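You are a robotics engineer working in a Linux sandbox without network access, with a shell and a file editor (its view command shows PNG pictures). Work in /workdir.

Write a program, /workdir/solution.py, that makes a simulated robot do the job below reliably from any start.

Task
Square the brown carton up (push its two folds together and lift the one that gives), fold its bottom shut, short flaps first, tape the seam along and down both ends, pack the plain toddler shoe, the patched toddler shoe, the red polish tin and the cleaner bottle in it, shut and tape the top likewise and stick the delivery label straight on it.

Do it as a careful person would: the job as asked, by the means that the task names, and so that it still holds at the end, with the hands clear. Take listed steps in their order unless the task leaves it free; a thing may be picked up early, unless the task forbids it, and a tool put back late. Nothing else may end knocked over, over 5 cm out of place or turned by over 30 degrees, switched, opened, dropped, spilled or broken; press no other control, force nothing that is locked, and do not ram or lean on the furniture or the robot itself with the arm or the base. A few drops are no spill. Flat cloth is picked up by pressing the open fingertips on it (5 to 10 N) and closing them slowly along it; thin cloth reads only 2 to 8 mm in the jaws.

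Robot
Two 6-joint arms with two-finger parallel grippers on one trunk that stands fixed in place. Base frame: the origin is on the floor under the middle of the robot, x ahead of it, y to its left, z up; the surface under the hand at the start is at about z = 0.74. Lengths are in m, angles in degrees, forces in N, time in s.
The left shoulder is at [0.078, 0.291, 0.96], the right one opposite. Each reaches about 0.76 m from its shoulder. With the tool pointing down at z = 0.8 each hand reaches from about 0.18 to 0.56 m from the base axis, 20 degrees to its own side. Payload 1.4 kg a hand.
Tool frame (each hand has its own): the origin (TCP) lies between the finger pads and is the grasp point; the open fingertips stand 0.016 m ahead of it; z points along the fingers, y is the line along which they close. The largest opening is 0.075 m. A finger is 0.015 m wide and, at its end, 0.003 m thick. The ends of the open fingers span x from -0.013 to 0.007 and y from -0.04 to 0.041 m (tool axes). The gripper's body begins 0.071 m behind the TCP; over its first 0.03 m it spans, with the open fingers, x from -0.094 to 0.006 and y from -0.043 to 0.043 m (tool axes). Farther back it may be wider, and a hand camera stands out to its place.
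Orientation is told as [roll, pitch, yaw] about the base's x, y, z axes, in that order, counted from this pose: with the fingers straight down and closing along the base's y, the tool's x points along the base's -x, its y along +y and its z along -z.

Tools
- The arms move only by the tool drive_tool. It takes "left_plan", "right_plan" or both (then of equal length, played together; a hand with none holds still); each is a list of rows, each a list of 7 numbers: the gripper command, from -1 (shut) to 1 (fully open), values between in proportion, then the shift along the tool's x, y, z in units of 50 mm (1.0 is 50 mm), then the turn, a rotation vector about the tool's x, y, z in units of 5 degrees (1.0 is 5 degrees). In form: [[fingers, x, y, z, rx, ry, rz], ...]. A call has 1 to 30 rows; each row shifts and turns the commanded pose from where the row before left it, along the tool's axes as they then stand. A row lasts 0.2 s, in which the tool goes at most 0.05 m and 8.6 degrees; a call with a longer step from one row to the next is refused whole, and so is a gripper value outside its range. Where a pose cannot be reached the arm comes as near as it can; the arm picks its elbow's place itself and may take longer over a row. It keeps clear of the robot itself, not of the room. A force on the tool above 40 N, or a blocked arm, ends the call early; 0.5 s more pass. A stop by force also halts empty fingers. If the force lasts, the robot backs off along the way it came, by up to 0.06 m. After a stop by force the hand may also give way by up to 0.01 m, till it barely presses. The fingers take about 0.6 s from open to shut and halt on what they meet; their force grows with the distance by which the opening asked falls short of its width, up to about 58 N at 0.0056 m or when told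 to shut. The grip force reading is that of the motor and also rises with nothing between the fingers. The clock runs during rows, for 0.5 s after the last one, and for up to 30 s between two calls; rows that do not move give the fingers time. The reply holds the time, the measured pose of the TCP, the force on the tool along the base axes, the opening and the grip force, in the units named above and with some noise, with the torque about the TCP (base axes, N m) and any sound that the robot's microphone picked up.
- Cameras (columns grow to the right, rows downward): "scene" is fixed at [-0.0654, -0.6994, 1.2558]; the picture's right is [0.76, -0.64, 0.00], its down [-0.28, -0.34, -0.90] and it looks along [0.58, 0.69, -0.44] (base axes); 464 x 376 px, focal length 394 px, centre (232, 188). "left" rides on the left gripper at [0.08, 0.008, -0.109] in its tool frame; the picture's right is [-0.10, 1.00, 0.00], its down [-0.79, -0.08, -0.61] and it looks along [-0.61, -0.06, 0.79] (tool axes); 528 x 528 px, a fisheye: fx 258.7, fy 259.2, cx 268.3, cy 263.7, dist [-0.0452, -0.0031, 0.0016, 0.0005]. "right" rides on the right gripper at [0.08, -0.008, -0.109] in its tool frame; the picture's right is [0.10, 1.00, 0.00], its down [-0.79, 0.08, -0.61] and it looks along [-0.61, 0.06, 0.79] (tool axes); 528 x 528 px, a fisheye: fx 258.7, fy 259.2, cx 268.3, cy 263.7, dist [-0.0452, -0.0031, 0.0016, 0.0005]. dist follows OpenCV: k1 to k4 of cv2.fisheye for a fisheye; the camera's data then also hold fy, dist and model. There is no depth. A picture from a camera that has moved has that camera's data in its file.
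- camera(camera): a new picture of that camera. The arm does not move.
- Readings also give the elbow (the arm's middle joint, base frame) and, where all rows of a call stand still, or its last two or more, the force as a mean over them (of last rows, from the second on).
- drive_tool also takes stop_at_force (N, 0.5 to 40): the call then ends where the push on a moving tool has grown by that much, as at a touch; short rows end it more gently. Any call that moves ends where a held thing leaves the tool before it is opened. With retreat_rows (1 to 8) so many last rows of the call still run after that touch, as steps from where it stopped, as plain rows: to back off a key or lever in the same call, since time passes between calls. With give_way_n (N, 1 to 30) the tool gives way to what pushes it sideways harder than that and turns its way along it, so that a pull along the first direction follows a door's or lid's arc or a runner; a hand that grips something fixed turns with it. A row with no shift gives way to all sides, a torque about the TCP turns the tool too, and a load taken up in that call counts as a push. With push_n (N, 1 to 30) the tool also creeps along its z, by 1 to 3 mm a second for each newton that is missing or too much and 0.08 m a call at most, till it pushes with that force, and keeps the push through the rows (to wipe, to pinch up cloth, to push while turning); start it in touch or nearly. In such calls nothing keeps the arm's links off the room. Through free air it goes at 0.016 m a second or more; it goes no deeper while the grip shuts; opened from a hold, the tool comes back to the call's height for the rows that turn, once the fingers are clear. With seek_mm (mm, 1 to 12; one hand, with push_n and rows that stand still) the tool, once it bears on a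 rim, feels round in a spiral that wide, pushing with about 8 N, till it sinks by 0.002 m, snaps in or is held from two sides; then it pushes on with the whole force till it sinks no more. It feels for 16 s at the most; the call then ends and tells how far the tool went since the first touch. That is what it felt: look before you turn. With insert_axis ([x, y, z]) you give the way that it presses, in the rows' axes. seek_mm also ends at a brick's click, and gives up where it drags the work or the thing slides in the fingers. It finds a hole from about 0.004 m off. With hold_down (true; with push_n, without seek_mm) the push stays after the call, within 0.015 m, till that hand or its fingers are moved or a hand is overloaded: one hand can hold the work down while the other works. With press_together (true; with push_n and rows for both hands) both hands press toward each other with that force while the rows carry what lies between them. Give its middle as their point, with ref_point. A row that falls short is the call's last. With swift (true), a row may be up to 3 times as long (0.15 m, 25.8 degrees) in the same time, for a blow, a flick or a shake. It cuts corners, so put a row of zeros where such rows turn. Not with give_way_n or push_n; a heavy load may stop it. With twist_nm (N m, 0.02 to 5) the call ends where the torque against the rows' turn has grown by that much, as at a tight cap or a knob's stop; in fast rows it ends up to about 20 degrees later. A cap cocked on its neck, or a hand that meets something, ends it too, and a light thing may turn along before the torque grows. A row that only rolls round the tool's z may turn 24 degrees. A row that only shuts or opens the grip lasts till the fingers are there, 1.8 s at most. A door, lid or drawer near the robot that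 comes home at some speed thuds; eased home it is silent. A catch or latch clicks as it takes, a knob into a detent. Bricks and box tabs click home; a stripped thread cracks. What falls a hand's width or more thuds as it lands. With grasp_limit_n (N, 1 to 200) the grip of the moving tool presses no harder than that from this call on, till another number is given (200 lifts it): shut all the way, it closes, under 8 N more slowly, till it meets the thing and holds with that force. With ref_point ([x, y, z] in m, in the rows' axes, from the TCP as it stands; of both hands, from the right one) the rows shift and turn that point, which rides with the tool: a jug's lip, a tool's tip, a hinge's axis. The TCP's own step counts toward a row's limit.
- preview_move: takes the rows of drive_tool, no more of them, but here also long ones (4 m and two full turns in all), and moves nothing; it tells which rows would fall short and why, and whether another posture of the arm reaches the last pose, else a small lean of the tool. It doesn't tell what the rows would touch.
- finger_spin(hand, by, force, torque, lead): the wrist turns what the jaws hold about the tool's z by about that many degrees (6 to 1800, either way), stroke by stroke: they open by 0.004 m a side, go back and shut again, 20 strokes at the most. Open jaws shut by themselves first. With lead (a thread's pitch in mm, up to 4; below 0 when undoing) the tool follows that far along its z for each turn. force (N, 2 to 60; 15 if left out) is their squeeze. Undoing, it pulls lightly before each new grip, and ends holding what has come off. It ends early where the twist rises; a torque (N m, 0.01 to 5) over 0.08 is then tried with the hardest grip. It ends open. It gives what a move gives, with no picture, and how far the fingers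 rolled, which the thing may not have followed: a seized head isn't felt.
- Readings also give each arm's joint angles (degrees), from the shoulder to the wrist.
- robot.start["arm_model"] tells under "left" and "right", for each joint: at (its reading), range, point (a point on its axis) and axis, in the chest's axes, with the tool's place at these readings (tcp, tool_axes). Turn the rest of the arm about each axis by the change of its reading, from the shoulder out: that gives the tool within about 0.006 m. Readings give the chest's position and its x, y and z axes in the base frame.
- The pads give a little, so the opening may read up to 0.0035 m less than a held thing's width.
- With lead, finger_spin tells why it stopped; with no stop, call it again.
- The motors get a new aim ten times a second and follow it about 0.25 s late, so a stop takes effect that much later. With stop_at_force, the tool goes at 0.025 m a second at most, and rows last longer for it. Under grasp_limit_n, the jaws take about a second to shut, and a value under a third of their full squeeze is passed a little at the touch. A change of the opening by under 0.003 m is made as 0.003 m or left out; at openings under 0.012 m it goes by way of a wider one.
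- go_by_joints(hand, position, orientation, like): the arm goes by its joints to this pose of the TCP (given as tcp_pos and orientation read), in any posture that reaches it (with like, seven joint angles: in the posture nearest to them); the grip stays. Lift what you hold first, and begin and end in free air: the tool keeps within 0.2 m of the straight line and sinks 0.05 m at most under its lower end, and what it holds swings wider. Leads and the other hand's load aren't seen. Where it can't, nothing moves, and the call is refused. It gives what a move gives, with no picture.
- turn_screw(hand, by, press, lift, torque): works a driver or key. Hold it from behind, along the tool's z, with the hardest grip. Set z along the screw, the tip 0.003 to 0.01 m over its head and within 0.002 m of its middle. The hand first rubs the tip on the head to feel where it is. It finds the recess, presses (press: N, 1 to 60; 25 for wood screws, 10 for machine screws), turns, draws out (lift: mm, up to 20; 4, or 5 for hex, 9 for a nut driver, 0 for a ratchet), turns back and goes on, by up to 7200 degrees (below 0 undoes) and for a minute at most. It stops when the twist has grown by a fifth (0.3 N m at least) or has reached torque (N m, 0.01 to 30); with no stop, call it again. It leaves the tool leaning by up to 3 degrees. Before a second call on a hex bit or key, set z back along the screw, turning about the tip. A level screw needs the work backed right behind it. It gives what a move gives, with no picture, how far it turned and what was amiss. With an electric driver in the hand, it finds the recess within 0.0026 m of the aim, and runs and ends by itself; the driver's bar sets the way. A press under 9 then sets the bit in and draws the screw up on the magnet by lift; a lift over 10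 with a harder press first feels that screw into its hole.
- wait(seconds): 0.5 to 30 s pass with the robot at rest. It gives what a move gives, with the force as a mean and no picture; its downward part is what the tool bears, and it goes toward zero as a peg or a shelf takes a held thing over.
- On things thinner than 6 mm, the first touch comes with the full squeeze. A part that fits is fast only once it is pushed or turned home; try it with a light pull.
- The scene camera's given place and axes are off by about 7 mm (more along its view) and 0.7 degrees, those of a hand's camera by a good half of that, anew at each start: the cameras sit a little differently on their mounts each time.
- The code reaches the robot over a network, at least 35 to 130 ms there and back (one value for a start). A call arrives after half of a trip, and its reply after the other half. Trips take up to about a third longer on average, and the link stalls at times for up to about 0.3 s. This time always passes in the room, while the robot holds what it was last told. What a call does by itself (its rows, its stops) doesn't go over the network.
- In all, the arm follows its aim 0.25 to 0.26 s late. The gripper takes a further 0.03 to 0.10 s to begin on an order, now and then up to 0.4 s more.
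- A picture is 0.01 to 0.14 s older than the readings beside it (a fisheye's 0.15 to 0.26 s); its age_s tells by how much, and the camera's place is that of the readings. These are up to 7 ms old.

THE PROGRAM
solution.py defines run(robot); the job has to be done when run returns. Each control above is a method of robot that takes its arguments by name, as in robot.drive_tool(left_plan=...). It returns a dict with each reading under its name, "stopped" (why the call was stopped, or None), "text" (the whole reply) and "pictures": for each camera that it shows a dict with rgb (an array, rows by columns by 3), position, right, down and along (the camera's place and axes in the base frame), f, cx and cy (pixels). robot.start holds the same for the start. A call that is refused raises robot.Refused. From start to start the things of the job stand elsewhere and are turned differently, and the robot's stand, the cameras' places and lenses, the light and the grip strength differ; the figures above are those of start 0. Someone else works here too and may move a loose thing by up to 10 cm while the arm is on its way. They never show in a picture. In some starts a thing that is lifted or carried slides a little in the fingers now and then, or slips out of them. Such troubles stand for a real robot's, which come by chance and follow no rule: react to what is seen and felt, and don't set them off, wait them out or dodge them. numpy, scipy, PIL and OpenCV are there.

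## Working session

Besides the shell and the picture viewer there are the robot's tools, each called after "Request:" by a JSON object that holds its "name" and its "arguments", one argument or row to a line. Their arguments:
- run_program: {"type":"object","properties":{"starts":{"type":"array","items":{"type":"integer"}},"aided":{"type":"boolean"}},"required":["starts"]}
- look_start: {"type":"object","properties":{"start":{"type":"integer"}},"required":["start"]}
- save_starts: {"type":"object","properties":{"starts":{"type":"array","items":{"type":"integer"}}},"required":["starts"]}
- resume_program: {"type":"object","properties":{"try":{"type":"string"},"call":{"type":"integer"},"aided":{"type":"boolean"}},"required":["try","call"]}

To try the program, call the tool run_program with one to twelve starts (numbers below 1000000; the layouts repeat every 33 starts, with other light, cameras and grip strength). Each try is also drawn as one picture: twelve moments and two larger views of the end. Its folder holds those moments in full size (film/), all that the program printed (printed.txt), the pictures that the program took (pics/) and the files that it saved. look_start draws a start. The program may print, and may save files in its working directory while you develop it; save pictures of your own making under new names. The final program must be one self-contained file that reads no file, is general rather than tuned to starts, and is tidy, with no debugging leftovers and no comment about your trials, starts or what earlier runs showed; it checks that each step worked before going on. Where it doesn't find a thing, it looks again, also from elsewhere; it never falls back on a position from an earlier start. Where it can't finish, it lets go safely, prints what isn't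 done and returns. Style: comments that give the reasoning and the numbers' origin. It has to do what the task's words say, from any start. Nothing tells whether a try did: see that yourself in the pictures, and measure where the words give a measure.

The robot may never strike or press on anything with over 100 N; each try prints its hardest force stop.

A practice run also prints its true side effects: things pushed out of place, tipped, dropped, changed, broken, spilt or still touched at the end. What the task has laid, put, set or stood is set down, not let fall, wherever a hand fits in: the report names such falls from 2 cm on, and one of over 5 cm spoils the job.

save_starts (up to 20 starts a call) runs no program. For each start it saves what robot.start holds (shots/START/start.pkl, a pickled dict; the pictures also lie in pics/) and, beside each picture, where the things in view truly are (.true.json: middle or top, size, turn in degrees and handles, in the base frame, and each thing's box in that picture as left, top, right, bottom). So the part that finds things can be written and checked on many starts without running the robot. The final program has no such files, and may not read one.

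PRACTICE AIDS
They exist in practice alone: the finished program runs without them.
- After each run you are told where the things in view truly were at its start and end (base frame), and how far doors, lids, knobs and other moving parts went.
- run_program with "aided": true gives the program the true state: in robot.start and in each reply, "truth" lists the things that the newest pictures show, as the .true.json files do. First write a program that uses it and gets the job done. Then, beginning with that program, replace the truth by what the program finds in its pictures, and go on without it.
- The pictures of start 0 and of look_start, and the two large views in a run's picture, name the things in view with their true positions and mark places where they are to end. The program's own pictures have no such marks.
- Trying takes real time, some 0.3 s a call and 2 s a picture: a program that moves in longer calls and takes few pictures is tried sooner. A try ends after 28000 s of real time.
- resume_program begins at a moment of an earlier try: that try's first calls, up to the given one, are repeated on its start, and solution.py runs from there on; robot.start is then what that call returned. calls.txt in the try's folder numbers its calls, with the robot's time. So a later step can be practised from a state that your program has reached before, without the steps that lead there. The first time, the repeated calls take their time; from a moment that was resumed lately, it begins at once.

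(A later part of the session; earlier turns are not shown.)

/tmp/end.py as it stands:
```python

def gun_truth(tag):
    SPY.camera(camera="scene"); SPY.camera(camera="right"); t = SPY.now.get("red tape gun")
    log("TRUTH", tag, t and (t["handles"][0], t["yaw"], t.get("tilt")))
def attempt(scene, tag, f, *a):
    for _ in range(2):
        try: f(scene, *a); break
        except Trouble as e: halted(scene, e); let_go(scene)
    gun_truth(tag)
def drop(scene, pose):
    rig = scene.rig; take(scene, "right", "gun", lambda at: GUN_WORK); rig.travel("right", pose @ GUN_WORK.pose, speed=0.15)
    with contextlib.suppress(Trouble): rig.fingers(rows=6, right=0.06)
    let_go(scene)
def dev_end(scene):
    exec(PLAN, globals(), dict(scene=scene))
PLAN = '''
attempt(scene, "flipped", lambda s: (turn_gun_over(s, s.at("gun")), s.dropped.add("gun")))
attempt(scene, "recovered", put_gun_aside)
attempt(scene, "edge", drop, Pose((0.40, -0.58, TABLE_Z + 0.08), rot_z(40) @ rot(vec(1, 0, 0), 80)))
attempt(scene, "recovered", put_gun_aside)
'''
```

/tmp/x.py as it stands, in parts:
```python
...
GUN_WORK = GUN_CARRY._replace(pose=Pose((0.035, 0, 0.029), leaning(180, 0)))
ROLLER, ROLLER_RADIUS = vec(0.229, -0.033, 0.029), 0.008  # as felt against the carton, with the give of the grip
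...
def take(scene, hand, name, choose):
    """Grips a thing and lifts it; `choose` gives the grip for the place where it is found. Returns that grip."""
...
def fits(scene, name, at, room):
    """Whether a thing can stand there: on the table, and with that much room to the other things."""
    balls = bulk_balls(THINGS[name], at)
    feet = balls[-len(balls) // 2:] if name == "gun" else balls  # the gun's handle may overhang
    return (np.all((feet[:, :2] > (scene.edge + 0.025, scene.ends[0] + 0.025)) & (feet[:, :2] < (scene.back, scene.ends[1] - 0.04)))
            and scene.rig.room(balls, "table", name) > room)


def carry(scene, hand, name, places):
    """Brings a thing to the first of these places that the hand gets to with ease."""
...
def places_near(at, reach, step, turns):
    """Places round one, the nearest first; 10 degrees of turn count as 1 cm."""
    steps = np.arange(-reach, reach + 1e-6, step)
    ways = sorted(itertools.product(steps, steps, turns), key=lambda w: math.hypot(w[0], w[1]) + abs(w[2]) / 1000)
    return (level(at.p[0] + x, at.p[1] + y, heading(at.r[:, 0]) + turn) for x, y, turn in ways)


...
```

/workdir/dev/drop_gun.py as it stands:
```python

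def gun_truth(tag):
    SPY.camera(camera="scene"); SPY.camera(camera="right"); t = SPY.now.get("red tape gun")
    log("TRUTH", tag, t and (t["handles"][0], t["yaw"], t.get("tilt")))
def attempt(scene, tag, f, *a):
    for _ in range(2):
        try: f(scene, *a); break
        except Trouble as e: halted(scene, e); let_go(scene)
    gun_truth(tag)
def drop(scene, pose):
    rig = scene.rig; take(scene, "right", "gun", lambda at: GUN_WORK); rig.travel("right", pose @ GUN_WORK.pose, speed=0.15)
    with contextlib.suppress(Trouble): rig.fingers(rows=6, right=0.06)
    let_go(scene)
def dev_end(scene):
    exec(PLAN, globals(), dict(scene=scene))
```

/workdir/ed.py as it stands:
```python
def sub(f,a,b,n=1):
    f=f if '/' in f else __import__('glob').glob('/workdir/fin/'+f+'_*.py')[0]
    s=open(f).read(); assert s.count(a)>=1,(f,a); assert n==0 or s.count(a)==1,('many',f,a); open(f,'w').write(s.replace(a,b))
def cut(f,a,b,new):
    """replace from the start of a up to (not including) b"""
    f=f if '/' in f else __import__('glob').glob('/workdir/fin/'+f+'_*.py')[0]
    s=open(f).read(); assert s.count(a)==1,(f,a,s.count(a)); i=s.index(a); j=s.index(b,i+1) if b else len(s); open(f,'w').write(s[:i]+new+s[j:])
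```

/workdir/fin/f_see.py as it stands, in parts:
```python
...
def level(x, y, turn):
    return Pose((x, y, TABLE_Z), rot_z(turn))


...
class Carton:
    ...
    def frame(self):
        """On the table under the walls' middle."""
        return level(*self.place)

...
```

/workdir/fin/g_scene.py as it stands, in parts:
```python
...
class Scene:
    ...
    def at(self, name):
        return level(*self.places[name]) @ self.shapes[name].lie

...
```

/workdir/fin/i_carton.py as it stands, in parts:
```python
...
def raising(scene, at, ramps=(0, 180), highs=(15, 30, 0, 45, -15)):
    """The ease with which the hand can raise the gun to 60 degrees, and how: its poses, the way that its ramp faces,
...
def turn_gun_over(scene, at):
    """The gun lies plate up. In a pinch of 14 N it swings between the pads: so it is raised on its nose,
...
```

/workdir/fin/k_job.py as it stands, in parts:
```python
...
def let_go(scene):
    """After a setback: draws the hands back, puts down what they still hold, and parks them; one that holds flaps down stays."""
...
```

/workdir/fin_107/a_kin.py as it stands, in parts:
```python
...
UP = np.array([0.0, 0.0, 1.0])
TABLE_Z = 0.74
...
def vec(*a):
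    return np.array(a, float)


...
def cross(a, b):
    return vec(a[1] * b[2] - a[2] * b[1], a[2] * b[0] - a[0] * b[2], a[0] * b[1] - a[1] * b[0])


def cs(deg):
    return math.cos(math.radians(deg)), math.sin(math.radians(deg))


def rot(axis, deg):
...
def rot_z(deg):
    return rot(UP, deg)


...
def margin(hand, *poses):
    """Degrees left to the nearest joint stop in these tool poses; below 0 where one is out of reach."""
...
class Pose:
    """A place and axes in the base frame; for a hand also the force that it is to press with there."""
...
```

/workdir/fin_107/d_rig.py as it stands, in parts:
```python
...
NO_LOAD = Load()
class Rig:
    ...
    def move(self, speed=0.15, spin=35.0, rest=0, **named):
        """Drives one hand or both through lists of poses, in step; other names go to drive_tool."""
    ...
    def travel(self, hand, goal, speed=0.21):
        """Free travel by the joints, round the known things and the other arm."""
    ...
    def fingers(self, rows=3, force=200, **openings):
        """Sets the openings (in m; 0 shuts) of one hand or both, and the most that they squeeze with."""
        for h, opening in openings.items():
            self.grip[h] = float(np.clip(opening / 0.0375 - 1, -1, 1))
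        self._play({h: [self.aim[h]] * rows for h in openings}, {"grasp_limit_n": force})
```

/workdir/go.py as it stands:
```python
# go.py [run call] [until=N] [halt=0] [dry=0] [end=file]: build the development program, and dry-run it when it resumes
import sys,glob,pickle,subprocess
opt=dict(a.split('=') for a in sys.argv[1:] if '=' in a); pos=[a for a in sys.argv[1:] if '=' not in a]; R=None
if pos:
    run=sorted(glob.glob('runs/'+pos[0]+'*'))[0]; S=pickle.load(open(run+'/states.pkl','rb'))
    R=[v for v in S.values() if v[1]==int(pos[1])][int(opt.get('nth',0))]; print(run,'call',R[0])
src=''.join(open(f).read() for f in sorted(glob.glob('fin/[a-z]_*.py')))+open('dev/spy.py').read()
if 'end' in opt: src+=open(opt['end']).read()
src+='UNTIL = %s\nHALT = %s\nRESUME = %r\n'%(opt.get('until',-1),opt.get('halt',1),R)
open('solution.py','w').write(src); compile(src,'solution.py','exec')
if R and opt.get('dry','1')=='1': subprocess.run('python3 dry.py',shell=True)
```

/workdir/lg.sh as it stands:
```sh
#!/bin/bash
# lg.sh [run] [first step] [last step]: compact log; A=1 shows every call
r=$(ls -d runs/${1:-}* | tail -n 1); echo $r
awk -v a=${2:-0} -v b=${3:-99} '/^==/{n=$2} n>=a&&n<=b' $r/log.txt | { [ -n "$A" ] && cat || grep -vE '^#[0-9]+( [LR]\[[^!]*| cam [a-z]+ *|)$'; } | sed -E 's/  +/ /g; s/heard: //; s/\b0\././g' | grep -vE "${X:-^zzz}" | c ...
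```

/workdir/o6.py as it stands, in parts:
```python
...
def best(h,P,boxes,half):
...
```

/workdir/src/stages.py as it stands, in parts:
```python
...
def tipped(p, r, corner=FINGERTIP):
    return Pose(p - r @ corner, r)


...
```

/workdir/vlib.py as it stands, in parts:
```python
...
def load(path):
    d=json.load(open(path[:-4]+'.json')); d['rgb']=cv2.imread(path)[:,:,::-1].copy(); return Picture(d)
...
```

```bash
cd /workdir && ./lg.sh 108 10 10 | tail -22; grep -n "does not stick\|^   tape" runs/107_start9/log.txt | cut -c1-120; grep -l "does not stick" runs/*/log.txt; python3 go.py 107_start9 8 until=9 end=/tmp/end.py dry=0
```

```text
runs/108_start9
== 10 tape the bottom call 286 t468 cpu1
 search gun .320 -.679 45 off -6 4 1 q0.79 
 best grip the gun 1
 search gun .321 -.678 45 off -5 5 1 q0.85 
 gun in hand [.003 7.5 ] q0.95
 R [-132, -50] (102, 2.5) -> [-134, 0, -51] {}
 R [-134, -50] (102, 7) -> [-130, 0, -50] {}
 R [-134, -24] (102, 7, -1) -> [-130, -1, -25] {}
 R [-164, -24] (102,) -> [-164, -1, -22] {}
TROUBLE the tape does not stick | tape
#308 cam scene babf=90 frbf=90 lebf=94 lew=92 ribf=90
364:TROUBLE the tape does not stick | tape
459:   tape 4 11 {'rip': 17, 'snap': 1} True wall [-12, 83, 141] y-180 t90
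933:   tape 4 11 {'rip': 17, 'snap': 1} True wall [-11, -90, 57] y-180 t90
runs/107_start9/log.txt
runs/108_start9/log.txt
runs/107_start9 call 247
```

Request:
{"name": "resume_program", "arguments": {
  "try": "107_start9",
  "call": 247,
  "aided": true
}}

```text
start 9: the program ran to its end; ended at 542 s after 100 calls; force stops 0; side effects: none; picture: runs/109_start9/film.png
truly, at the start (base frame, m): brown carton middle [0.437, -0.041, 0.742], turned -88.0 degrees; plain toddler shoe middle [0.451, 0.336, 0.761], turned -3.0 degrees; brown carton inside top [0.388, -0.042, 0.828], turned -88.0 degrees; patched toddler shoe middle [0.395, 0.17, 0.761], turned -102.0 degrees; red polish tin middle [0.725, 0.22, 0.752], turned 131.0 degrees; cleaner bottle middle [0.557, 0.181, 0.784], turned 89.0 degrees; delivery label middle [0.543, 0.321, 0.815], turned -83.0 degrees; brown carton left bottom flap middle [0.341, -0.008, 0.749], turned to 0.0 degrees (shut 90.0, open 0.0); brown carton front bottom flap middle [0.339, -0.044, 0.742], turned to 0.0 degrees (shut 90.0, open 0.0); brown carton left wall middle [0.436, -0.006, 0.749], turned to 2.0 degrees (shut 90.0, open 0.0); brown carton back bottom flap middle [0.343, -0.213, 0.752], turned to 0.0 degrees (shut 90.0, open 0.0); brown carton right bottom flap middle [0.348, -0.248, 0.745], turned to -0.0 degrees (shut 90.0, open 0.0); brown carton back wall middle [0.442, -0.211, 0.752], turned to 178.0 degrees (shut 90.0, open 0.0); brown carton left top flap middle [0.531, -0.003, 0.749], turned to 0.0 degrees (shut 90.0, open 0.0); brown carton right wall middle [0.443, -0.246, 0.745], turned to 2.0 degrees (shut 90.0, open 0.0); brown carton front top flap middle [0.536, -0.038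, 0.742], turned to 0.0 degrees (shut 90.0, open 0.0)
truly, at the end (base frame, m): brown carton middle [0.366, -0.175, 0.881], turned -49.0 degrees; plain toddler shoe middle [0.451, 0.336, 0.761], turned -3.0 degrees; brown carton inside top [0.432, -0.118, 0.931], turned -49.0 degrees; patched toddler shoe middle [0.395, 0.17, 0.761], turned -102.0 degrees; red polish tin middle [0.725, 0.22, 0.752], turned 131.0 degrees; cleaner bottle middle [0.557, 0.181, 0.784], turned 89.0 degrees; delivery label middle [0.543, 0.321, 0.815], turned -83.0 degrees; brown carton front bottom flap middle [0.366, -0.175, 0.98], turned to -0.6 degrees (shut 90.0, open 0.0); brown carton right bottom flap middle [0.487, -0.179, 0.934], turned to 88.7 degrees (shut 90.0, open 0.0); brown carton left bottom flap middle [0.381, -0.062, 0.93], turned to 93.9 degrees (shut 90.0, open 0.0); brown carton right wall middle [0.514, -0.213, 0.881], turned to 87.7 degrees (shut 90.0, open 0.0); brown carton front top flap middle [0.367, -0.175, 0.783], turned to 0.6 degrees (shut 90.0, open 0.0); brown carton left wall middle [0.355, -0.029, 0.881], turned to 87.7 degrees (shut 90.0, open 0.0); brown carton back bottom flap middle [0.501, -0.067, 0.98], turned to 1.3 degrees (shut 90.0, open 0.0); brown carton back wall middle [0.502, -0.067, 0.881], turned to 92.3 degrees (shut 90.0, open 0.0); brown carton right top flap middle [0.514, -0.213, 0.787], turned to 0.5 degrees (shut 90.0, open 0.0)
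truly, parts that move: brown carton left bottom flap turns from 90 (shut) to 0 (open) degrees: 0 at the start, 0 to 93.9 on the way, 93.9 at the end; brown carton front bottom flap turns from 90 (shut) to 0 (open) degrees: 0 at the start, -0.6 to 0 on the way, -0.6 at the end; brown carton left wall turns from 90 (shut) to 0 (open) degrees: 2 at the start, 2 to 87.7 on the way, 87.7 at the end; brown carton back bottom flap turns from 90 (shut) to 0 (open) degrees: 0 at the start, 0 to 1.3 on the way, 1.3 at the end; brown carton right bottom flap turns from 90 (shut) to 0 (open) degrees: -0 at the start, -0 to 88.7 on the way, 88.7 at the end; brown carton back wall turns from 90 (shut) to 0 (open) degrees: 178 at the start, 92.3 to 178 on the way, 92.3 at the end; brown carton left top flap turns from 90 (shut) to 0 (open) degrees: 0 at the start, 0 to 0 on the way, 0 at the end; brown carton right wall turns from 90 (shut) to 0 (open) degrees: 2 at the start, 2 to 87.7 on the way, 87.7 at the end
```

```bash
cd /workdir && A=1 ./lg.sh 109 | grep -v "cam right\|cam scene" | cut -c1-150
```

```text
runs/109_start9
 best reach the left fold 0 1
 best reach the left fold 0 1
== 9 fold the long bottom flaps call 247 t430 cpu0
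#248 R[383,-560,880] F[-2,1,0] o40 e[2,2,1]
 search gun .319 -.679 45 off -7 4 1 q0.78 
TROUBLE no way is found to raise the gun | best < choose < take < turn_gun_over
#252 cam left 
#254 L[380,297,1187] F[-1,-1,-3] o20 e[0,2,-1]
#255 R[383,-559,880] F[0,0,0] o52 e[2,2,1]
#256 R[383,-558,908] F[0,-1,-1] o52 e[0,1,-2]
#257 R[371,-357,1184] F[2,0,4] o52 e[-2,0,-1]
#258 R[345,-220,1038] F[-1,-1,0] o52 e[1,-1,0]
#261 R[221,-213,1048] F[0,-1,1] o52 e[-1,-1,0]
 carton .423 -.113 131 off -11 8 -0 shear 0 q0.99
#264 R[379,-564,879] F[-4,3,1] o52 e[-1,-4,0]
 search gun .321 -.679 45 off -5 4 1 q0.76 
TROUBLE no way is found to raise the gun | best < choose < take < turn_gun_over
#268 cam left 
#270 L[380,298,1185] F[2,1,3] o32 e[0,2,-2]
#271 R[379,-564,879] F[-1,0,1] o64 e[-1,-4,0]
#272 R[380,-564,908] F[-4,3,-2] o64 e[1,0,-1]
#273 R[370,-357,1181] F[2,0,4] o64 e[-3,0,-4]
#274 R[263,-194,1089] F[2,0,3] o64 e[1,-1,-2]
#277 R[321,-250,1007] F[-1,0,1] o64 e[-1,-1,1]
 carton .424 -.113 131 off -10 8 -0 shear 0 q0.98
TRUTH flipped None
TRUTH recovered None
#284 R[385,-559,879] F[0,0,0] o64 e[3,1,0]
 search gun .320 -.678 45 off -6 5 1 q0.76 
#287 R[384,-559,878] F[-4,3,-1] o60 e[2,1,0]
#288 R[346,-659,835] F[-4,5,1] o60 e[2,2,1]
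#289 R[345,-661,835] F[-1,4,0] o60 e[2,2,1]
 search gun .321 -.678 45 off -5 5 1 q0.85 
#292 R[344,-662,776] F[-1,0,1] o60 e[1,2,2]
#293 R[344,-663,776] F[0,0,3] o22 e[1,1,2]
#294 R[344,-662,817] F[0,-1,-7] o22 e[-2,-3,-4]
TROUBLE the right hand cannot reach [ .445 -.579 .825] | travel < drop
#296 cam left 
#298 L[380,297,1186] F[0,0,2] o44 e[0,2,-2]
#299 R[344,-662,817] F[1,-2,-6] o22 e[-2,-4,-4]
#300 R[344,-662,844] F[3,-4,-6] o22 e[-4,-5,-6]
 best put the gun down 1
#301 R[345,-662,814] F[3,-4,-4] o22 e[-3,-5,-2]
#302 R[344,-661,814] F[0,-2,-5] o22 e[-3,-4,-3]
#303 R[344,-662,787] F[-1,0,-2] o22 e[-3,-4,-2]
#304 R[345,-665,777] F[-4,5,0] o22 e[1,-2,2]
#305 R[344,-664,777] F[-4,4,0] o60 e[0,-2,2]
#306 R[346,-661,834] F[1,-1,-2] o60 e[1,0,-1]
#307 R[374,-358,1188] F[1,-1,2] o60 e[2,0,3]
#308 R[263,-193,1092] F[2,1,2] o60 e[0,-1,2]
#311 R[322,-246,1004] F[2,0,2] o60 e[-1,2,-1]
 carton .423 -.113 131 off -11 8 -0 shear 0 q0.99
#314 R[386,-559,880] F[-5,4,0] o60 e[4,0,1]
 search gun .318 -.682 45 off -8 4 1 q0.75 
#317 R[386,-559,880] F[-4,3,-1] o60 e[4,0,1]
#318 R[344,-666,837] F[-4,6,0] o60 e[1,0,2]
#319 R[342,-664,832] F[3,-5,-1] o60 e[1,1,-1]
 search gun .321 -.681 45 off -5 5 1 q0.88 
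#322 R[345,-664,778] F[-1,1,1] o60 e[1,1,5]
#323 R[345,-664,778] F[-3,4,2] o22 e[2,1,5]
#324 R[344,-662,814] F[1,-1,-6] o22 e[-3,-3,-6]
TROUBLE the right hand cannot reach [ .445 -.579 .825] | travel < drop
#326 cam left 
#328 L[380,297,1186] F[-1,-1,0] o56 e[0,2,-2]
#329 R[345,-662,815] F[2,-4,-6] o22 e[-2,-3,-5]
#330 R[345,-659,841] F[0,-1,-6] o22 e[-3,-2,-6]
 best put the gun down 1
#331 R[345,-663,815] F[1,0,-3] o22 e[-3,-3,-2]
#332 R[344,-665,814] F[1,-1,-3] o22 e[-4,-4,-2]
#333 R[346,-666,787] F[-2,5,-2] o22 e[-2,-4,-1]
#334 R[348,-667,778] F[-2,4,2] o22 e[3,0,4]
#335 R[348,-666,777] F[-2,2,1] o60 e[3,1,3]
#336 R[348,-663,834] F[2,-3,-1] o60 e[2,2,0]
#337 R[375,-358,1186] F[2,-1,4] o60 e[3,0,1]
#338 R[265,-193,1092] F[1,0,2] o60 e[3,0,1]
#341 R[323,-247,1008] F[2,1,1] o60 e[1,1,2]
 carton .423 -.113 131 off -11 8 -0 shear 0 q1.00
TRUTH edge None
TRUTH recovered None
```

View /workdir/runs/109_start9/film.png

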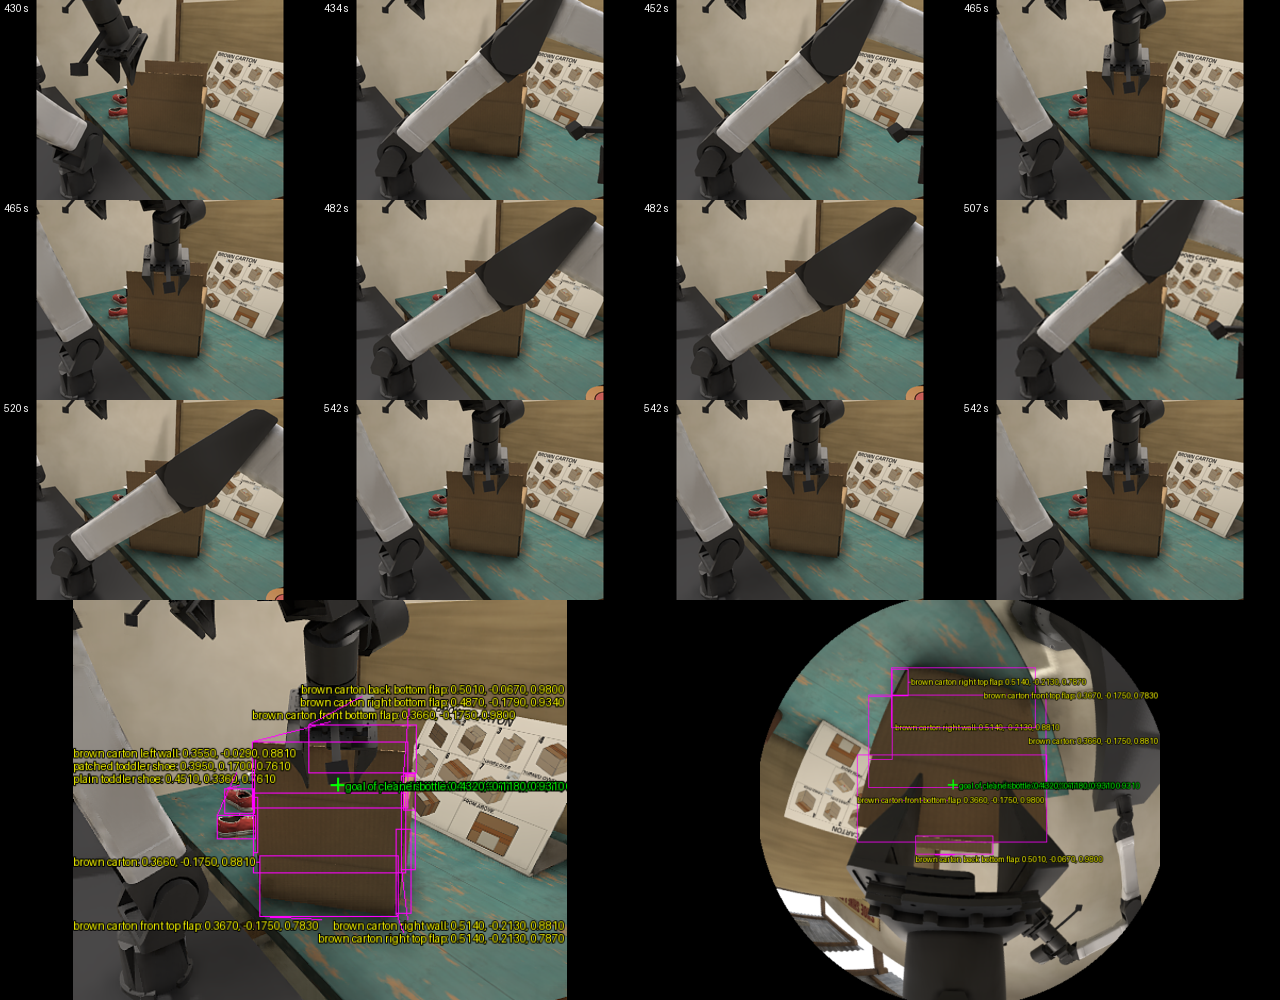

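```bash
cd /workdir && cat >> dev/drop_gun.py <<'EOF'
def edge(roll, up):
    return best((Pose((x, y, TABLE_Z + up), rot_z(t) @ rot(vec(1, 0, 0), roll)) for x in (0.42, 0.36, 0.48) for y in (-0.55, -0.62, -0.48) for t in range(0, 360, 20)),
                lambda p: margin("right", p @ GUN_WORK.pose) / 10 if fits(SPY.scene, "gun", p, 0.04) else 0, "stage")
def flip(s):
    to = best(places_near(level(0.3, -0.5, 0), 0.1, 0.025, range(-60, 61, 20)), lambda p: fits(s, "gun", p, 0.02) and raising(s, p)[0], "stage")
    carry(s, "right", "gun", [to]); turn_gun_over(s, s.at("gun")); s.dropped.add("gun")
EOF
sed -i 's/SPY.camera(camera="scene"); SPY.camera(camera="right"); t = SPY.now.get("red tape gun")/next(SPY.scene.views("right", SPY.scene.at("gun").at(ROLL), 0.33, 68), 0); t = SPY.now.get("red tape gun")/' dev/drop_gun.py
cat dev/drop_gun.py > /tmp/end.py; cat >> /tmp/end.py <<'EOF'
PLAN = '''
attempt(scene, "flipped", flip)
attempt(scene, "recovered", put_gun_aside)
attempt(scene, "edge", drop, edge(-85, 0.09))
attempt(scene, "recovered", put_gun_aside)
'''
EOF
python3 go.py 107_start9 8 until=9 end=/tmp/end.py dry=0
```

```text
runs/107_start9 call 247
```

Request:
{"name": "resume_program", "arguments": {
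  "try": "107_start9",
  "call": 247,
  "aided": true
}}

```text
start 9: the program ran to its end; ended at 673 s after 131 calls; force stops 0; side effects: none; picture: runs/110_start9/film.png
truly, at the start (base frame, m): brown carton middle [0.437, -0.041, 0.742], turned -88.0 degrees; plain toddler shoe middle [0.451, 0.336, 0.761], turned -3.0 degrees; brown carton inside top [0.388, -0.042, 0.828], turned -88.0 degrees; patched toddler shoe middle [0.395, 0.17, 0.761], turned -102.0 degrees; red polish tin middle [0.725, 0.22, 0.752], turned 131.0 degrees; cleaner bottle middle [0.557, 0.181, 0.784], turned 89.0 degrees; delivery label middle [0.543, 0.321, 0.815], turned -83.0 degrees; brown carton left bottom flap middle [0.341, -0.008, 0.749], turned to 0.0 degrees (shut 90.0, open 0.0); brown carton front bottom flap middle [0.339, -0.044, 0.742], turned to 0.0 degrees (shut 90.0, open 0.0); brown carton left wall middle [0.436, -0.006, 0.749], turned to 2.0 degrees (shut 90.0, open 0.0); brown carton back bottom flap middle [0.343, -0.213, 0.752], turned to 0.0 degrees (shut 90.0, open 0.0); brown carton right bottom flap middle [0.348, -0.248, 0.745], turned to -0.0 degrees (shut 90.0, open 0.0); brown carton back wall middle [0.442, -0.211, 0.752], turned to 178.0 degrees (shut 90.0, open 0.0); brown carton left top flap middle [0.531, -0.003, 0.749], turned to 0.0 degrees (shut 90.0, open 0.0); brown carton right wall middle [0.443, -0.246, 0.745], turned to 2.0 degrees (shut 90.0, open 0.0); brown carton front top flap middle [0.536, -0.038, 0.742], turned to 0.0 degrees (shut 90.0, open 0.0)
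truly, at the end (base frame, m): brown carton middle [0.366, -0.175, 0.881], turned -49.0 degrees; plain toddler shoe middle [0.451, 0.336, 0.761], turned -3.0 degrees; brown carton inside top [0.432, -0.118, 0.931], turned -49.0 degrees; patched toddler shoe middle [0.395, 0.17, 0.761], turned -102.0 degrees; red polish tin middle [0.725, 0.22, 0.752], turned 131.0 degrees; cleaner bottle middle [0.557, 0.181, 0.784], turned 89.0 degrees; delivery label middle [0.543, 0.321, 0.815], turned -83.0 degrees; red tape gun middle [0.378, -0.618, 0.769], turned 44.0 degrees; cone of thread middle [0.475, -0.66, 0.796], turned -90.0 degrees; brown carton front bottom flap middle [0.366, -0.175, 0.98], turned to -0.6 degrees (shut 90.0, open 0.0); brown carton right wall middle [0.514, -0.213, 0.881], turned to 87.7 degrees (shut 90.0, open 0.0); brown carton right bottom flap middle [0.487, -0.179, 0.934], turned to 88.7 degrees (shut 90.0, open 0.0); brown carton front top flap middle [0.367, -0.175, 0.783], turned to 0.6 degrees (shut 90.0, open 0.0); brown carton right top flap middle [0.514, -0.213, 0.787], turned to 0.5 degrees (shut 90.0, open 0.0); brown carton back bottom flap middle [0.501, -0.067, 0.98], turned to 1.3 degrees (shut 90.0, open 0.0); brown carton left bottom flap middle [0.381, -0.062, 0.93], turned to 93.9 degrees (shut 90.0, open 0.0)
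truly, parts that move: brown carton left bottom flap turns from 90 (shut) to 0 (open) degrees: 0 at the start, 0 to 93.9 on the way, 93.9 at the end; brown carton front bottom flap turns from 90 (shut) to 0 (open) degrees: 0 at the start, -0.6 to 0 on the way, -0.6 at the end; brown carton left wall turns from 90 (shut) to 0 (open) degrees: 2 at the start, 2 to 87.7 on the way, 87.7 at the end; brown carton back bottom flap turns from 90 (shut) to 0 (open) degrees: 0 at the start, 0 to 1.3 on the way, 1.3 at the end; brown carton right bottom flap turns from 90 (shut) to 0 (open) degrees: -0 at the start, -0 to 88.7 on the way, 88.7 at the end; brown carton back wall turns from 90 (shut) to 0 (open) degrees: 178 at the start, 92.3 to 178 on the way, 92.3 at the end; brown carton left top flap turns from 90 (shut) to 0 (open) degrees: 0 at the start, 0 to 0 on the way, 0 at the end; brown carton right wall turns from 90 (shut) to 0 (open) degrees: 2 at the start, 2 to 87.7 on the way, 87.7 at the end
```

```bash
cd /workdir && A=1 ./lg.sh 110 | grep -v "cam right\|cam scene" | cut -c1-130
```

```text
runs/110_start9
 best reach the left fold 0 1
 best reach the left fold 0 1
== 9 fold the long bottom flaps call 247 t430 cpu0
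 best stage 1.67
#248 R[382,-560,880] F[-6,5,-1] o40 e[1,2,1]
 search gun .317 -.680 45 off -9 3 1 q0.77 
 best carry the gun 1
#251 R[383,-560,880] F[-4,3,0] o60 e[2,1,1]
#252 R[321,-689,840] F[3,-3,0] o60 e[0,1,1]
#253 R[320,-690,840] F[0,2,0] o60 e[0,2,1]
 search gun .317 -.682 45 off -9 1 1 q0.96 
#256 R[320,-695,781] F[0,0,2] o60 e[0,0,2]
#257 R[320,-694,780] F[0,0,1] o22 e[0,1,1]
#258 R[320,-692,820] F[1,0,-7] o22 e[-2,0,-4]
#259 R[304,-511,813] F[4,-4,-5] o22 e[-8,0,-2]
#260 R[305,-510,815] F[3,-2,-6] o22 e[-8,0,-1]
#261 R[306,-510,788] F[0,0,-2] o22 e[-7,0,0]
#262 R[305,-510,776] F[-1,0,-1] o22 e[-2,0,1]
#263 R[308,-510,776] F[-2,1,1] o60 e[0,0,0]
#264 R[308,-509,833] F[1,0,-2] o60 e[1,-1,-3]
#265 R[414,-465,878] F[-6,4,0] o60 e[0,-1,1]
 search gun .300 -.501 0 off -8 1 1 q0.73 
 best raise the gun 1.67
 best lay the gun down 1.17
#268 R[414,-465,879] F[-3,2,0] o60 e[0,-1,1]
#269 R[287,-509,828] F[3,-2,0] o60 e[1,2,0]
#270 R[287,-512,828] F[3,-2,-1] o60 e[0,2,0]
 search gun .301 -.501 0 off -7 1 1 q0.97 
#273 R[288,-513,769] F[1,0,2] o60 e[0,1,1]
#274 R[287,-513,768] F[0,0,3] o22 e[0,0,0]
#275 R[292,-514,811] F[1,0,-5] o22 e[-2,0,-2]
#276 R[434,-512,976] F[-2,0,-2] o22 e[-2,1,-1]
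#277 R[433,-512,976] F[-5,3,-6] o22 e[-2,0,-1]
#278 R[436,-512,997] F[-7,3,-7] o22 e[-6,1,-1]
#279 R[474,-490,1045] F[2,-2,-1] o22 e[-8,0,-12]
#280 R[452,-552,1001] F[-1,3,-4] o22 e[-5,-1,-12]
#281 R[450,-552,977] F[0,-1,-1] o22 e[-4,1,-10]
#282 R[451,-552,977] F[-2,4,-3] o22 e[-4,0,-10]
#283 R[322,-615,778] F[-5,2,17] o22 e[2,5,8]
#284 R[319,-620,770] F[-2,1,2] o60 e[-1,0,0]
#285 R[320,-617,829] F[0,0,-2] o60 e[1,1,-1]
#286 R[360,-488,954] F[-2,0,-2] o60 e[0,0,0]
TRUTH flipped ([.32, -.608, .761], 25.0, 176)
#289 R[390,-506,949] F[-5,3,-2] o60 e[2,0,1]
#292 R[299,-447,888] F[2,-3,0] o60 e[-1,3,-2]
 search gun .311 -.599 22 off -8 7 -2 tilt 175 q0.78 [ .1 . -1. ]
#295 R[428,-564,879] F[-5,4,-1] o60 e[0,0,1]
 search gun .312 -.599 22 off -4 3 -0 tilt 176 q0.79 [ .1 . -1. ]
 best raise the gun 1.67
 best lay the gun down 1.03
#298 R[428,-564,881] F[-6,4,-2] o60 e[0,-1,2]
#299 R[298,-616,832] F[0,1,-2] o60 e[0,1,1]
#300 R[298,-618,833] F[-2,4,0] o60 e[0,0,2]
 search gun .308 -.599 22 off -7 1 -1 tilt 174 q0.66 [ .1 . -1. ]
#303 R[294,-620,774] F[-1,1,1] o60 e[0,0,3]
#304 R[294,-620,774] F[0,2,3] o22 e[0,0,3]
#305 R[297,-617,814] F[0,1,-4] o22 e[-4,3,-3]
#306 R[441,-557,975] F[-3,3,-5] o22 e[-8,-1,-5]
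#307 R[442,-556,975] F[2,-2,-2] o22 e[-7,0,-5]
#308 R[446,-556,998] F[-5,6,-8] o22 e[-9,1,-5]
#309 R[466,-487,1062] F[-5,5,-9] o22 e[-8,1,-10]
#310 R[453,-552,998] F[2,-3,-2] o22 e[-7,-1,-11]
#311 R[460,-553,986] F[2,-3,3] o22 e[3,0,2]
#312 R[460,-553,986] F[2,-3,1] o22 e[3,0,1]
#313 R[327,-623,776] F[-1,0,8] o22 e[7,-3,6]
#314 R[324,-622,773] F[0,0,2] o60 e[4,-2,3]
#315 R[322,-619,829] F[1,-1,-2] o60 e[2,0,-1]
#316 R[389,-505,949] F[-6,3,-2] o60 e[1,1,1]
#319 R[299,-450,892] F[2,-1,0] o60 e[-1,0,2]
 search gun .336 -.611 25 off -6 4 1 q0.78 
#322 R[429,-524,879] F[-4,2,-1] o60 e[1,0,1]
 search gun .337 -.611 25 off -5 4 1 q0.74 
 best carry the gun 1
#325 R[429,-524,879] F[-3,2,0] o60 e[1,0,1]
#326 R[342,-620,837] F[5,-4,-2] o60 e[0,1,0]
#327 R[341,-622,837] F[-1,1,0] o60 e[-1,1,0]
 search gun .336 -.612 26 off -6 3 2 q0.99 
#330 R[342,-625,778] F[-1,0,1] o60 e[1,-1,2]
#331 R[342,-626,778] F[-1,-1,4] o22 e[1,-1,2]
#332 R[341,-625,818] F[1,0,-7] o22 e[-3,-1,-4]
#333 R[324,-692,820] F[-1,2,-3] o22 e[-1,-3,0]
#334 R[323,-692,820] F[0,1,-4] o22 e[-2,-4,1]
#335 R[322,-693,792] F[1,0,-2] o22 e[-2,-4,1]
#336 R[324,-693,782] F[-3,2,1] o22 e[2,-2,3]
#337 R[324,-692,780] F[1,-1,0] o60 e[1,0,1]
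#338 R[323,-690,835] F[1,1,-1] o60 e[0,0,-3]
#339 R[335,-521,955] F[2,-2,1] o60 e[1,-1,0]
TRUTH recovered ([.327, -.686, .769], 45.0, 0)
 best stage 1.09
#342 R[383,-564,881] F[-6,4,-1] o60 e[2,-2,2]
 search gun .318 -.683 45 off -9 3 0 q0.77 
#345 R[383,-564,882] F[-4,3,0] o60 e[2,-2,3]
#346 R[342,-667,838] F[1,-1,1] o60 e[0,0,3]
#347 R[341,-666,835] F[0,-1,2] o60 e[-2,0,2]
 search gun .322 -.680 45 off -5 6 0 q0.88 
#350 R[346,-665,775] F[0,-1,2] o60 e[0,0,3]
#351 R[346,-665,774] F[-1,-1,2] o22 e[0,0,2]
#352 R[347,-664,816] F[4,-6,-5] o22 e[-2,-5,-4]
#353 R[517,-537,944] F[-1,2,-2] o22 e[-2,-4,-8]
#354 R[440,-475,830] F[-2,2,-3] o22 e[1,-7,-7]
#355 R[439,-472,835] F[-1,0,2] o60 e[0,-5,-2]
#356 L[380,297,1186] F[0,0,0] o20 e[0,2,-1]
#357 R[439,-472,831] F[0,0,-1] o22 e[0,-5,-6]
#358 R[423,-484,851] F[3,-1,-8] o22 e[4,-5,-7]
 best put the gun down 1
#359 R[410,-614,893] F[2,-1,-3] o22 e[-3,-4,0]
#360 R[348,-663,817] F[-4,6,-4] o22 e[-2,-4,0]
#361 R[346,-664,815] F[-2,2,-2] o22 e[-2,-4,0]
#362 R[347,-665,788] F[2,-2,-3] o22 e[-1,-4,1]
#363 R[345,-670,775] F[-1,2,-1] o22 e[0,-5,2]
#364 R[347,-667,776] F[-1,1,1] o60 e[3,-2,4]
#365 R[346,-663,830] F[0,-1,-2] o60 e[1,1,-2]
#366 R[373,-357,1184] F[2,-1,3] o60 e[0,1,-1]
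#367 R[262,-191,1091] F[-1,-1,-2] o60 e[0,2,1]
#370 R[322,-248,1007] F[2,0,1] o60 e[-1,0,1]
 carton .424 -.114 131 off -10 7 -0 shear 0 q0.99
#373 R[337,-522,958] F[-3,2,-1] o60 e[1,-2,3]
TRUTH edge ([.323, -.696, .769], 44.0, 0)
#376 R[337,-523,957] F[-3,2,0] o60 e[1,-3,3]
TRUTH recovered ([.323, -.696, .769], 44.0, 0)
```

```bash
cd /workdir && python3 - <<'EOF'
from ed import *
cut('/workdir/dev/drop_gun.py','def drop(scene, pose):','def dev_end','''def drop(scene, pose):
    rig = scene.rig; take(scene, "right", "gun", lambda at: GUN_WORK); rig.travel("right", pose @ GUN_WORK.pose, speed=0.15)
    with contextlib.suppress(Trouble):
        rig.fingers(rows=4, right=0.075); rig.load["right"] = NO_LOAD; rig.move(speed=0.2, rest=4, right=rig.goal["right"] @ Pose((0, 0, -0.06)))
    let_go(scene)
def taping(scene, along, up, slope):
    box = scene.carton.frame(); s = box.r[:, 0]
    nose, back = -(s * cs(slope)[0] + UP * cs(slope)[1]), UP * cs(slope)[0] - s * cs(slope)[1]
    return tipped(box.at((along, 0, up)), np.column_stack([nose, back, cross(nose, back)]), ROLLER)
''')
EOF
cat dev/drop_gun.py > /tmp/end.py; cat >> /tmp/end.py <<'EOF'
PLAN = '''
attempt(scene, "edge", drop, edge(-85, 0.09))
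attempt(scene, "recovered", put_gun_aside)
attempt(scene, "edge2", drop, edge(85, 0.06))
attempt(scene, "recovered", put_gun_aside)
attempt(scene, "natural", drop, taping(scene, -0.3, 0.08, 80))
attempt(scene, "recovered", put_gun_aside)
attempt(scene, "natural", drop, taping(scene, -0.36, 0.12, 40))
attempt(scene, "recovered", put_gun_aside)
'''
EOF
python3 go.py 107_start9 8 until=9 end=/tmp/end.py dry=0
```

```text
runs/107_start9 call 247
```

Request:
{"name": "resume_program", "arguments": {
  "try": "107_start9",
  "call": 247,
  "aided": true
}}

```text
start 9: the program crashed; ended at 491 s after 37 calls; force stops 0; side effects: none; picture: runs/111_start9/film.png
truly, at the start (base frame, m): brown carton middle [0.437, -0.041, 0.742], turned -88.0 degrees; plain toddler shoe middle [0.451, 0.336, 0.761], turned -3.0 degrees; brown carton inside top [0.388, -0.042, 0.828], turned -88.0 degrees; patched toddler shoe middle [0.395, 0.17, 0.761], turned -102.0 degrees; red polish tin middle [0.725, 0.22, 0.752], turned 131.0 degrees; cleaner bottle middle [0.557, 0.181, 0.784], turned 89.0 degrees; delivery label middle [0.543, 0.321, 0.815], turned -83.0 degrees; brown carton left bottom flap middle [0.341, -0.008, 0.749], turned to 0.0 degrees (shut 90.0, open 0.0); brown carton front bottom flap middle [0.339, -0.044, 0.742], turned to 0.0 degrees (shut 90.0, open 0.0); brown carton left wall middle [0.436, -0.006, 0.749], turned to 2.0 degrees (shut 90.0, open 0.0); brown carton back bottom flap middle [0.343, -0.213, 0.752], turned to 0.0 degrees (shut 90.0, open 0.0); brown carton right bottom flap middle [0.348, -0.248, 0.745], turned to -0.0 degrees (shut 90.0, open 0.0); brown carton back wall middle [0.442, -0.211, 0.752], turned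 to 178.0 degrees (shut 90.0, open 0.0); brown carton left top flap middle [0.531, -0.003, 0.749], turned to 0.0 degrees (shut 90.0, open 0.0); brown carton right wall middle [0.443, -0.246, 0.745], turned to 2.0 degrees (shut 90.0, open 0.0); brown carton front top flap middle [0.536, -0.038, 0.742], turned to 0.0 degrees (shut 90.0, open 0.0)
truly, at the end (base frame, m): brown carton middle [0.366, -0.175, 0.881], turned -49.0 degrees; plain toddler shoe middle [0.451, 0.336, 0.761], turned -3.0 degrees; brown carton inside top [0.432, -0.118, 0.931], turned -49.0 degrees; patched toddler shoe middle [0.395, 0.17, 0.761], turned -102.0 degrees; red polish tin middle [0.725, 0.22, 0.752], turned 131.0 degrees; cleaner bottle middle [0.557, 0.181, 0.784], turned 89.0 degrees; delivery label middle [0.543, 0.321, 0.815], turned -83.0 degrees; red tape gun middle [0.377, -0.606, 0.769], turned 45.0 degrees; cone of thread middle [0.475, -0.66, 0.796], turned -90.0 degrees; brown carton front bottom flap middle [0.366, -0.175, 0.98], turned to -0.6 degrees (shut 90.0, open 0.0); brown carton right wall middle [0.514, -0.213, 0.881], turned to 87.7 degrees (shut 90.0, open 0.0); brown carton right bottom flap middle [0.487, -0.179, 0.934], turned to 88.7 degrees (shut 90.0, open 0.0); brown carton front top flap middle [0.367, -0.175, 0.783], turned to 0.6 degrees (shut 90.0, open 0.0); brown carton right top flap middle [0.514, -0.213, 0.787], turned to 0.5 degrees (shut 90.0, open 0.0); brown carton back bottom flap middle [0.501, -0.067, 0.98], turned to 1.3 degrees (shut 90.0, open 0.0); brown carton left bottom flap middle [0.381, -0.062, 0.93], turned to 93.9 degrees (shut 90.0, open 0.0)
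truly, parts that move: brown carton left bottom flap turns from 90 (shut) to 0 (open) degrees: 0 at the start, 0 to 93.9 on the way, 93.9 at the end; brown carton front bottom flap turns from 90 (shut) to 0 (open) degrees: 0 at the start, -0.6 to 0 on the way, -0.6 at the end; brown carton left wall turns from 90 (shut) to 0 (open) degrees: 2 at the start, 2 to 87.7 on the way, 87.7 at the end; brown carton back bottom flap turns from 90 (shut) to 0 (open) degrees: 0 at the start, 0 to 1.3 on the way, 1.3 at the end; brown carton right bottom flap turns from 90 (shut) to 0 (open) degrees: -0 at the start, -0 to 88.7 on the way, 88.7 at the end; brown carton back wall turns from 90 (shut) to 0 (open) degrees: 178 at the start, 92.3 to 178 on the way, 92.3 at the end; brown carton left top flap turns from 90 (shut) to 0 (open) degrees: 0 at the start, 0 to 0 on the way, 0 at the end; brown carton right wall turns from 90 (shut) to 0 (open) degrees: 2 at the start, 2 to 87.7 on the way, 87.7 at the end
Traceback (most recent call last):
  File "solution.py", line 2289, in run
    if checkpoint(scene, done): return  # dev
       ~~~~~~~~~~^^^^^^^^^^^^^
  File "solution.py", line 2381, in checkpoint
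    if done == UNTIL and "dev_end" in globals(): dev_end(scene)
                                                 ~~~~~~~^^^^^^^
  File "solution.py", line 2453, in dev_end
    exec(PLAN, globals(), dict(scene=scene))
    ~~~~^^^^^^^^^^^^^^^^^^^^^^^^^^^^^^^^^^^^
  File "<string>", line 4, in <module>
  File "solution.py", line 2455, in edge
    return best((Pose((x, y, TABLE_Z + up), rot_z(t) @ rot(vec(1, 0, 0), roll)) for x in (0.42, 0.36, 0.48) for y in (-0.55, -0.62, -0.48) for t in range(0, 360, 20)),
  File "solution.py", line 1202, in best
    raise Trouble(f"no way is found to {what}")
<run_path>.Trouble: no way is found to stage
```

```bash
cd /workdir && ./lg.sh 111 | grep -v "cam right\|cam scene" | cut -c1-150
```

```text
runs/111_start9
 best reach the left fold 0 1
 best reach the left fold 0 1
== 9 fold the long bottom flaps call 247 t430 cpu0
 best stage 1.09
 search gun .317 -.680 45 off -9 3 1 q0.77 
 search gun .321 -.678 45 off -5 5 1 q0.87 
 best put the gun down 1
 carton .424 -.113 131 off -10 8 -0 shear 0 q1.01
TRUTH edge ([.323, -.684, .769], 45.0, 0)
TRUTH recovered ([.323, -.684, .769], 45.0, 0)
```

```bash
cd /workdir && cat dev/drop_gun.py > /tmp/end.py; cat >> /tmp/end.py <<'EOF'
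PLAN = '''
for how in ((-0.3, 0.08, 80), (-0.36, 0.1, 50), (-0.25, 0.15, 102), (-0.4, 0.04, 65)):
    attempt(scene, "natural", drop, taping(scene, *how))
    attempt(scene, "recovered", put_gun_aside)
'''
EOF
python3 go.py 107_start9 8 until=9 end=/tmp/end.py dry=0
```

```text
runs/107_start9 call 247
```

Request:
{"name": "resume_program", "arguments": {
  "try": "107_start9",
  "call": 247,
  "aided": true
}}

```text
start 9: the program ran to its end; ended at 933 s after 320 calls; force stops 0; side effects: parcel bench brown thread was pushed out of place; picture: runs/112_start9/film.png
truly, at the start (base frame, m): brown carton middle [0.437, -0.041, 0.742], turned -88.0 degrees; plain toddler shoe middle [0.451, 0.336, 0.761], turned -3.0 degrees; brown carton inside top [0.388, -0.042, 0.828], turned -88.0 degrees; patched toddler shoe middle [0.395, 0.17, 0.761], turned -102.0 degrees; red polish tin middle [0.725, 0.22, 0.752], turned 131.0 degrees; cleaner bottle middle [0.557, 0.181, 0.784], turned 89.0 degrees; delivery label middle [0.543, 0.321, 0.815], turned -83.0 degrees; brown carton left bottom flap middle [0.341, -0.008, 0.749], turned to 0.0 degrees (shut 90.0, open 0.0); brown carton front bottom flap middle [0.339, -0.044, 0.742], turned to 0.0 degrees (shut 90.0, open 0.0); brown carton left wall middle [0.436, -0.006, 0.749], turned to 2.0 degrees (shut 90.0, open 0.0); brown carton back bottom flap middle [0.343, -0.213, 0.752], turned to 0.0 degrees (shut 90.0, open 0.0); brown carton right bottom flap middle [0.348, -0.248, 0.745], turned to -0.0 degrees (shut 90.0, open 0.0); brown carton back wall middle [0.442, -0.211, 0.752], turned to 178.0 degrees (shut 90.0, open 0.0); brown carton left top flap middle [0.531, -0.003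, 0.749], turned to 0.0 degrees (shut 90.0, open 0.0); brown carton right wall middle [0.443, -0.246, 0.745], turned to 2.0 degrees (shut 90.0, open 0.0); brown carton front top flap middle [0.536, -0.038, 0.742], turned to 0.0 degrees (shut 90.0, open 0.0)
truly, at the end (base frame, m): brown carton middle [0.366, -0.175, 0.881], turned -49.0 degrees; plain toddler shoe middle [0.451, 0.336, 0.761], turned -3.0 degrees; brown carton inside top [0.432, -0.118, 0.931], turned -49.0 degrees; patched toddler shoe middle [0.395, 0.17, 0.761], turned -102.0 degrees; red polish tin middle [0.725, 0.22, 0.752], turned 131.0 degrees; cleaner bottle middle [0.557, 0.181, 0.784], turned 89.0 degrees; delivery label middle [0.543, 0.321, 0.815], turned -83.0 degrees; brown carton right wall middle [0.514, -0.213, 0.881], turned to 87.7 degrees (shut 90.0, open 0.0); red tape gun middle [0.825, -0.516, 0.817], turned 141.0 degrees; brown carton right bottom flap middle [0.487, -0.179, 0.934], turned to 88.7 degrees (shut 90.0, open 0.0); brown carton right top flap middle [0.514, -0.213, 0.787], turned to 0.5 degrees (shut 90.0, open 0.0); shoe tacks can middle [0.725, -0.655, 0.779], turned -90.0 degrees; cone of thread middle [0.475, -0.66, 0.796], turned -90.0 degrees; cone of thread middle [0.872, -0.554, 0.801], turned -99.0 degrees; brown carton front bottom flap middle [0.366, -0.175, 0.98], turned to -0.6 degrees (shut 90.0, open 0.0); brown carton back bottom flap middle [0.501, -0.067, 0.98], turned to 1.3 degrees (shut 90.0, open 0.0)
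truly, parts that move: brown carton left bottom flap turns from 90 (shut) to 0 (open) degrees: 0 at the start, 0 to 93.9 on the way, 93.9 at the end; brown carton front bottom flap turns from 90 (shut) to 0 (open) degrees: 0 at the start, -0.6 to 0 on the way, -0.6 at the end; brown carton left wall turns from 90 (shut) to 0 (open) degrees: 2 at the start, 2 to 87.7 on the way, 87.7 at the end; brown carton back bottom flap turns from 90 (shut) to 0 (open) degrees: 0 at the start, 0 to 1.3 on the way, 1.3 at the end; brown carton right bottom flap turns from 90 (shut) to 0 (open) degrees: -0 at the start, -0 to 88.7 on the way, 88.7 at the end; brown carton back wall turns from 90 (shut) to 0 (open) degrees: 178 at the start, 92.3 to 178 on the way, 92.3 at the end; brown carton left top flap turns from 90 (shut) to 0 (open) degrees: 0 at the start, 0 to 0 on the way, 0 at the end; brown carton right wall turns from 90 (shut) to 0 (open) degrees: 2 at the start, 2 to 87.7 on the way, 87.7 at the end
```

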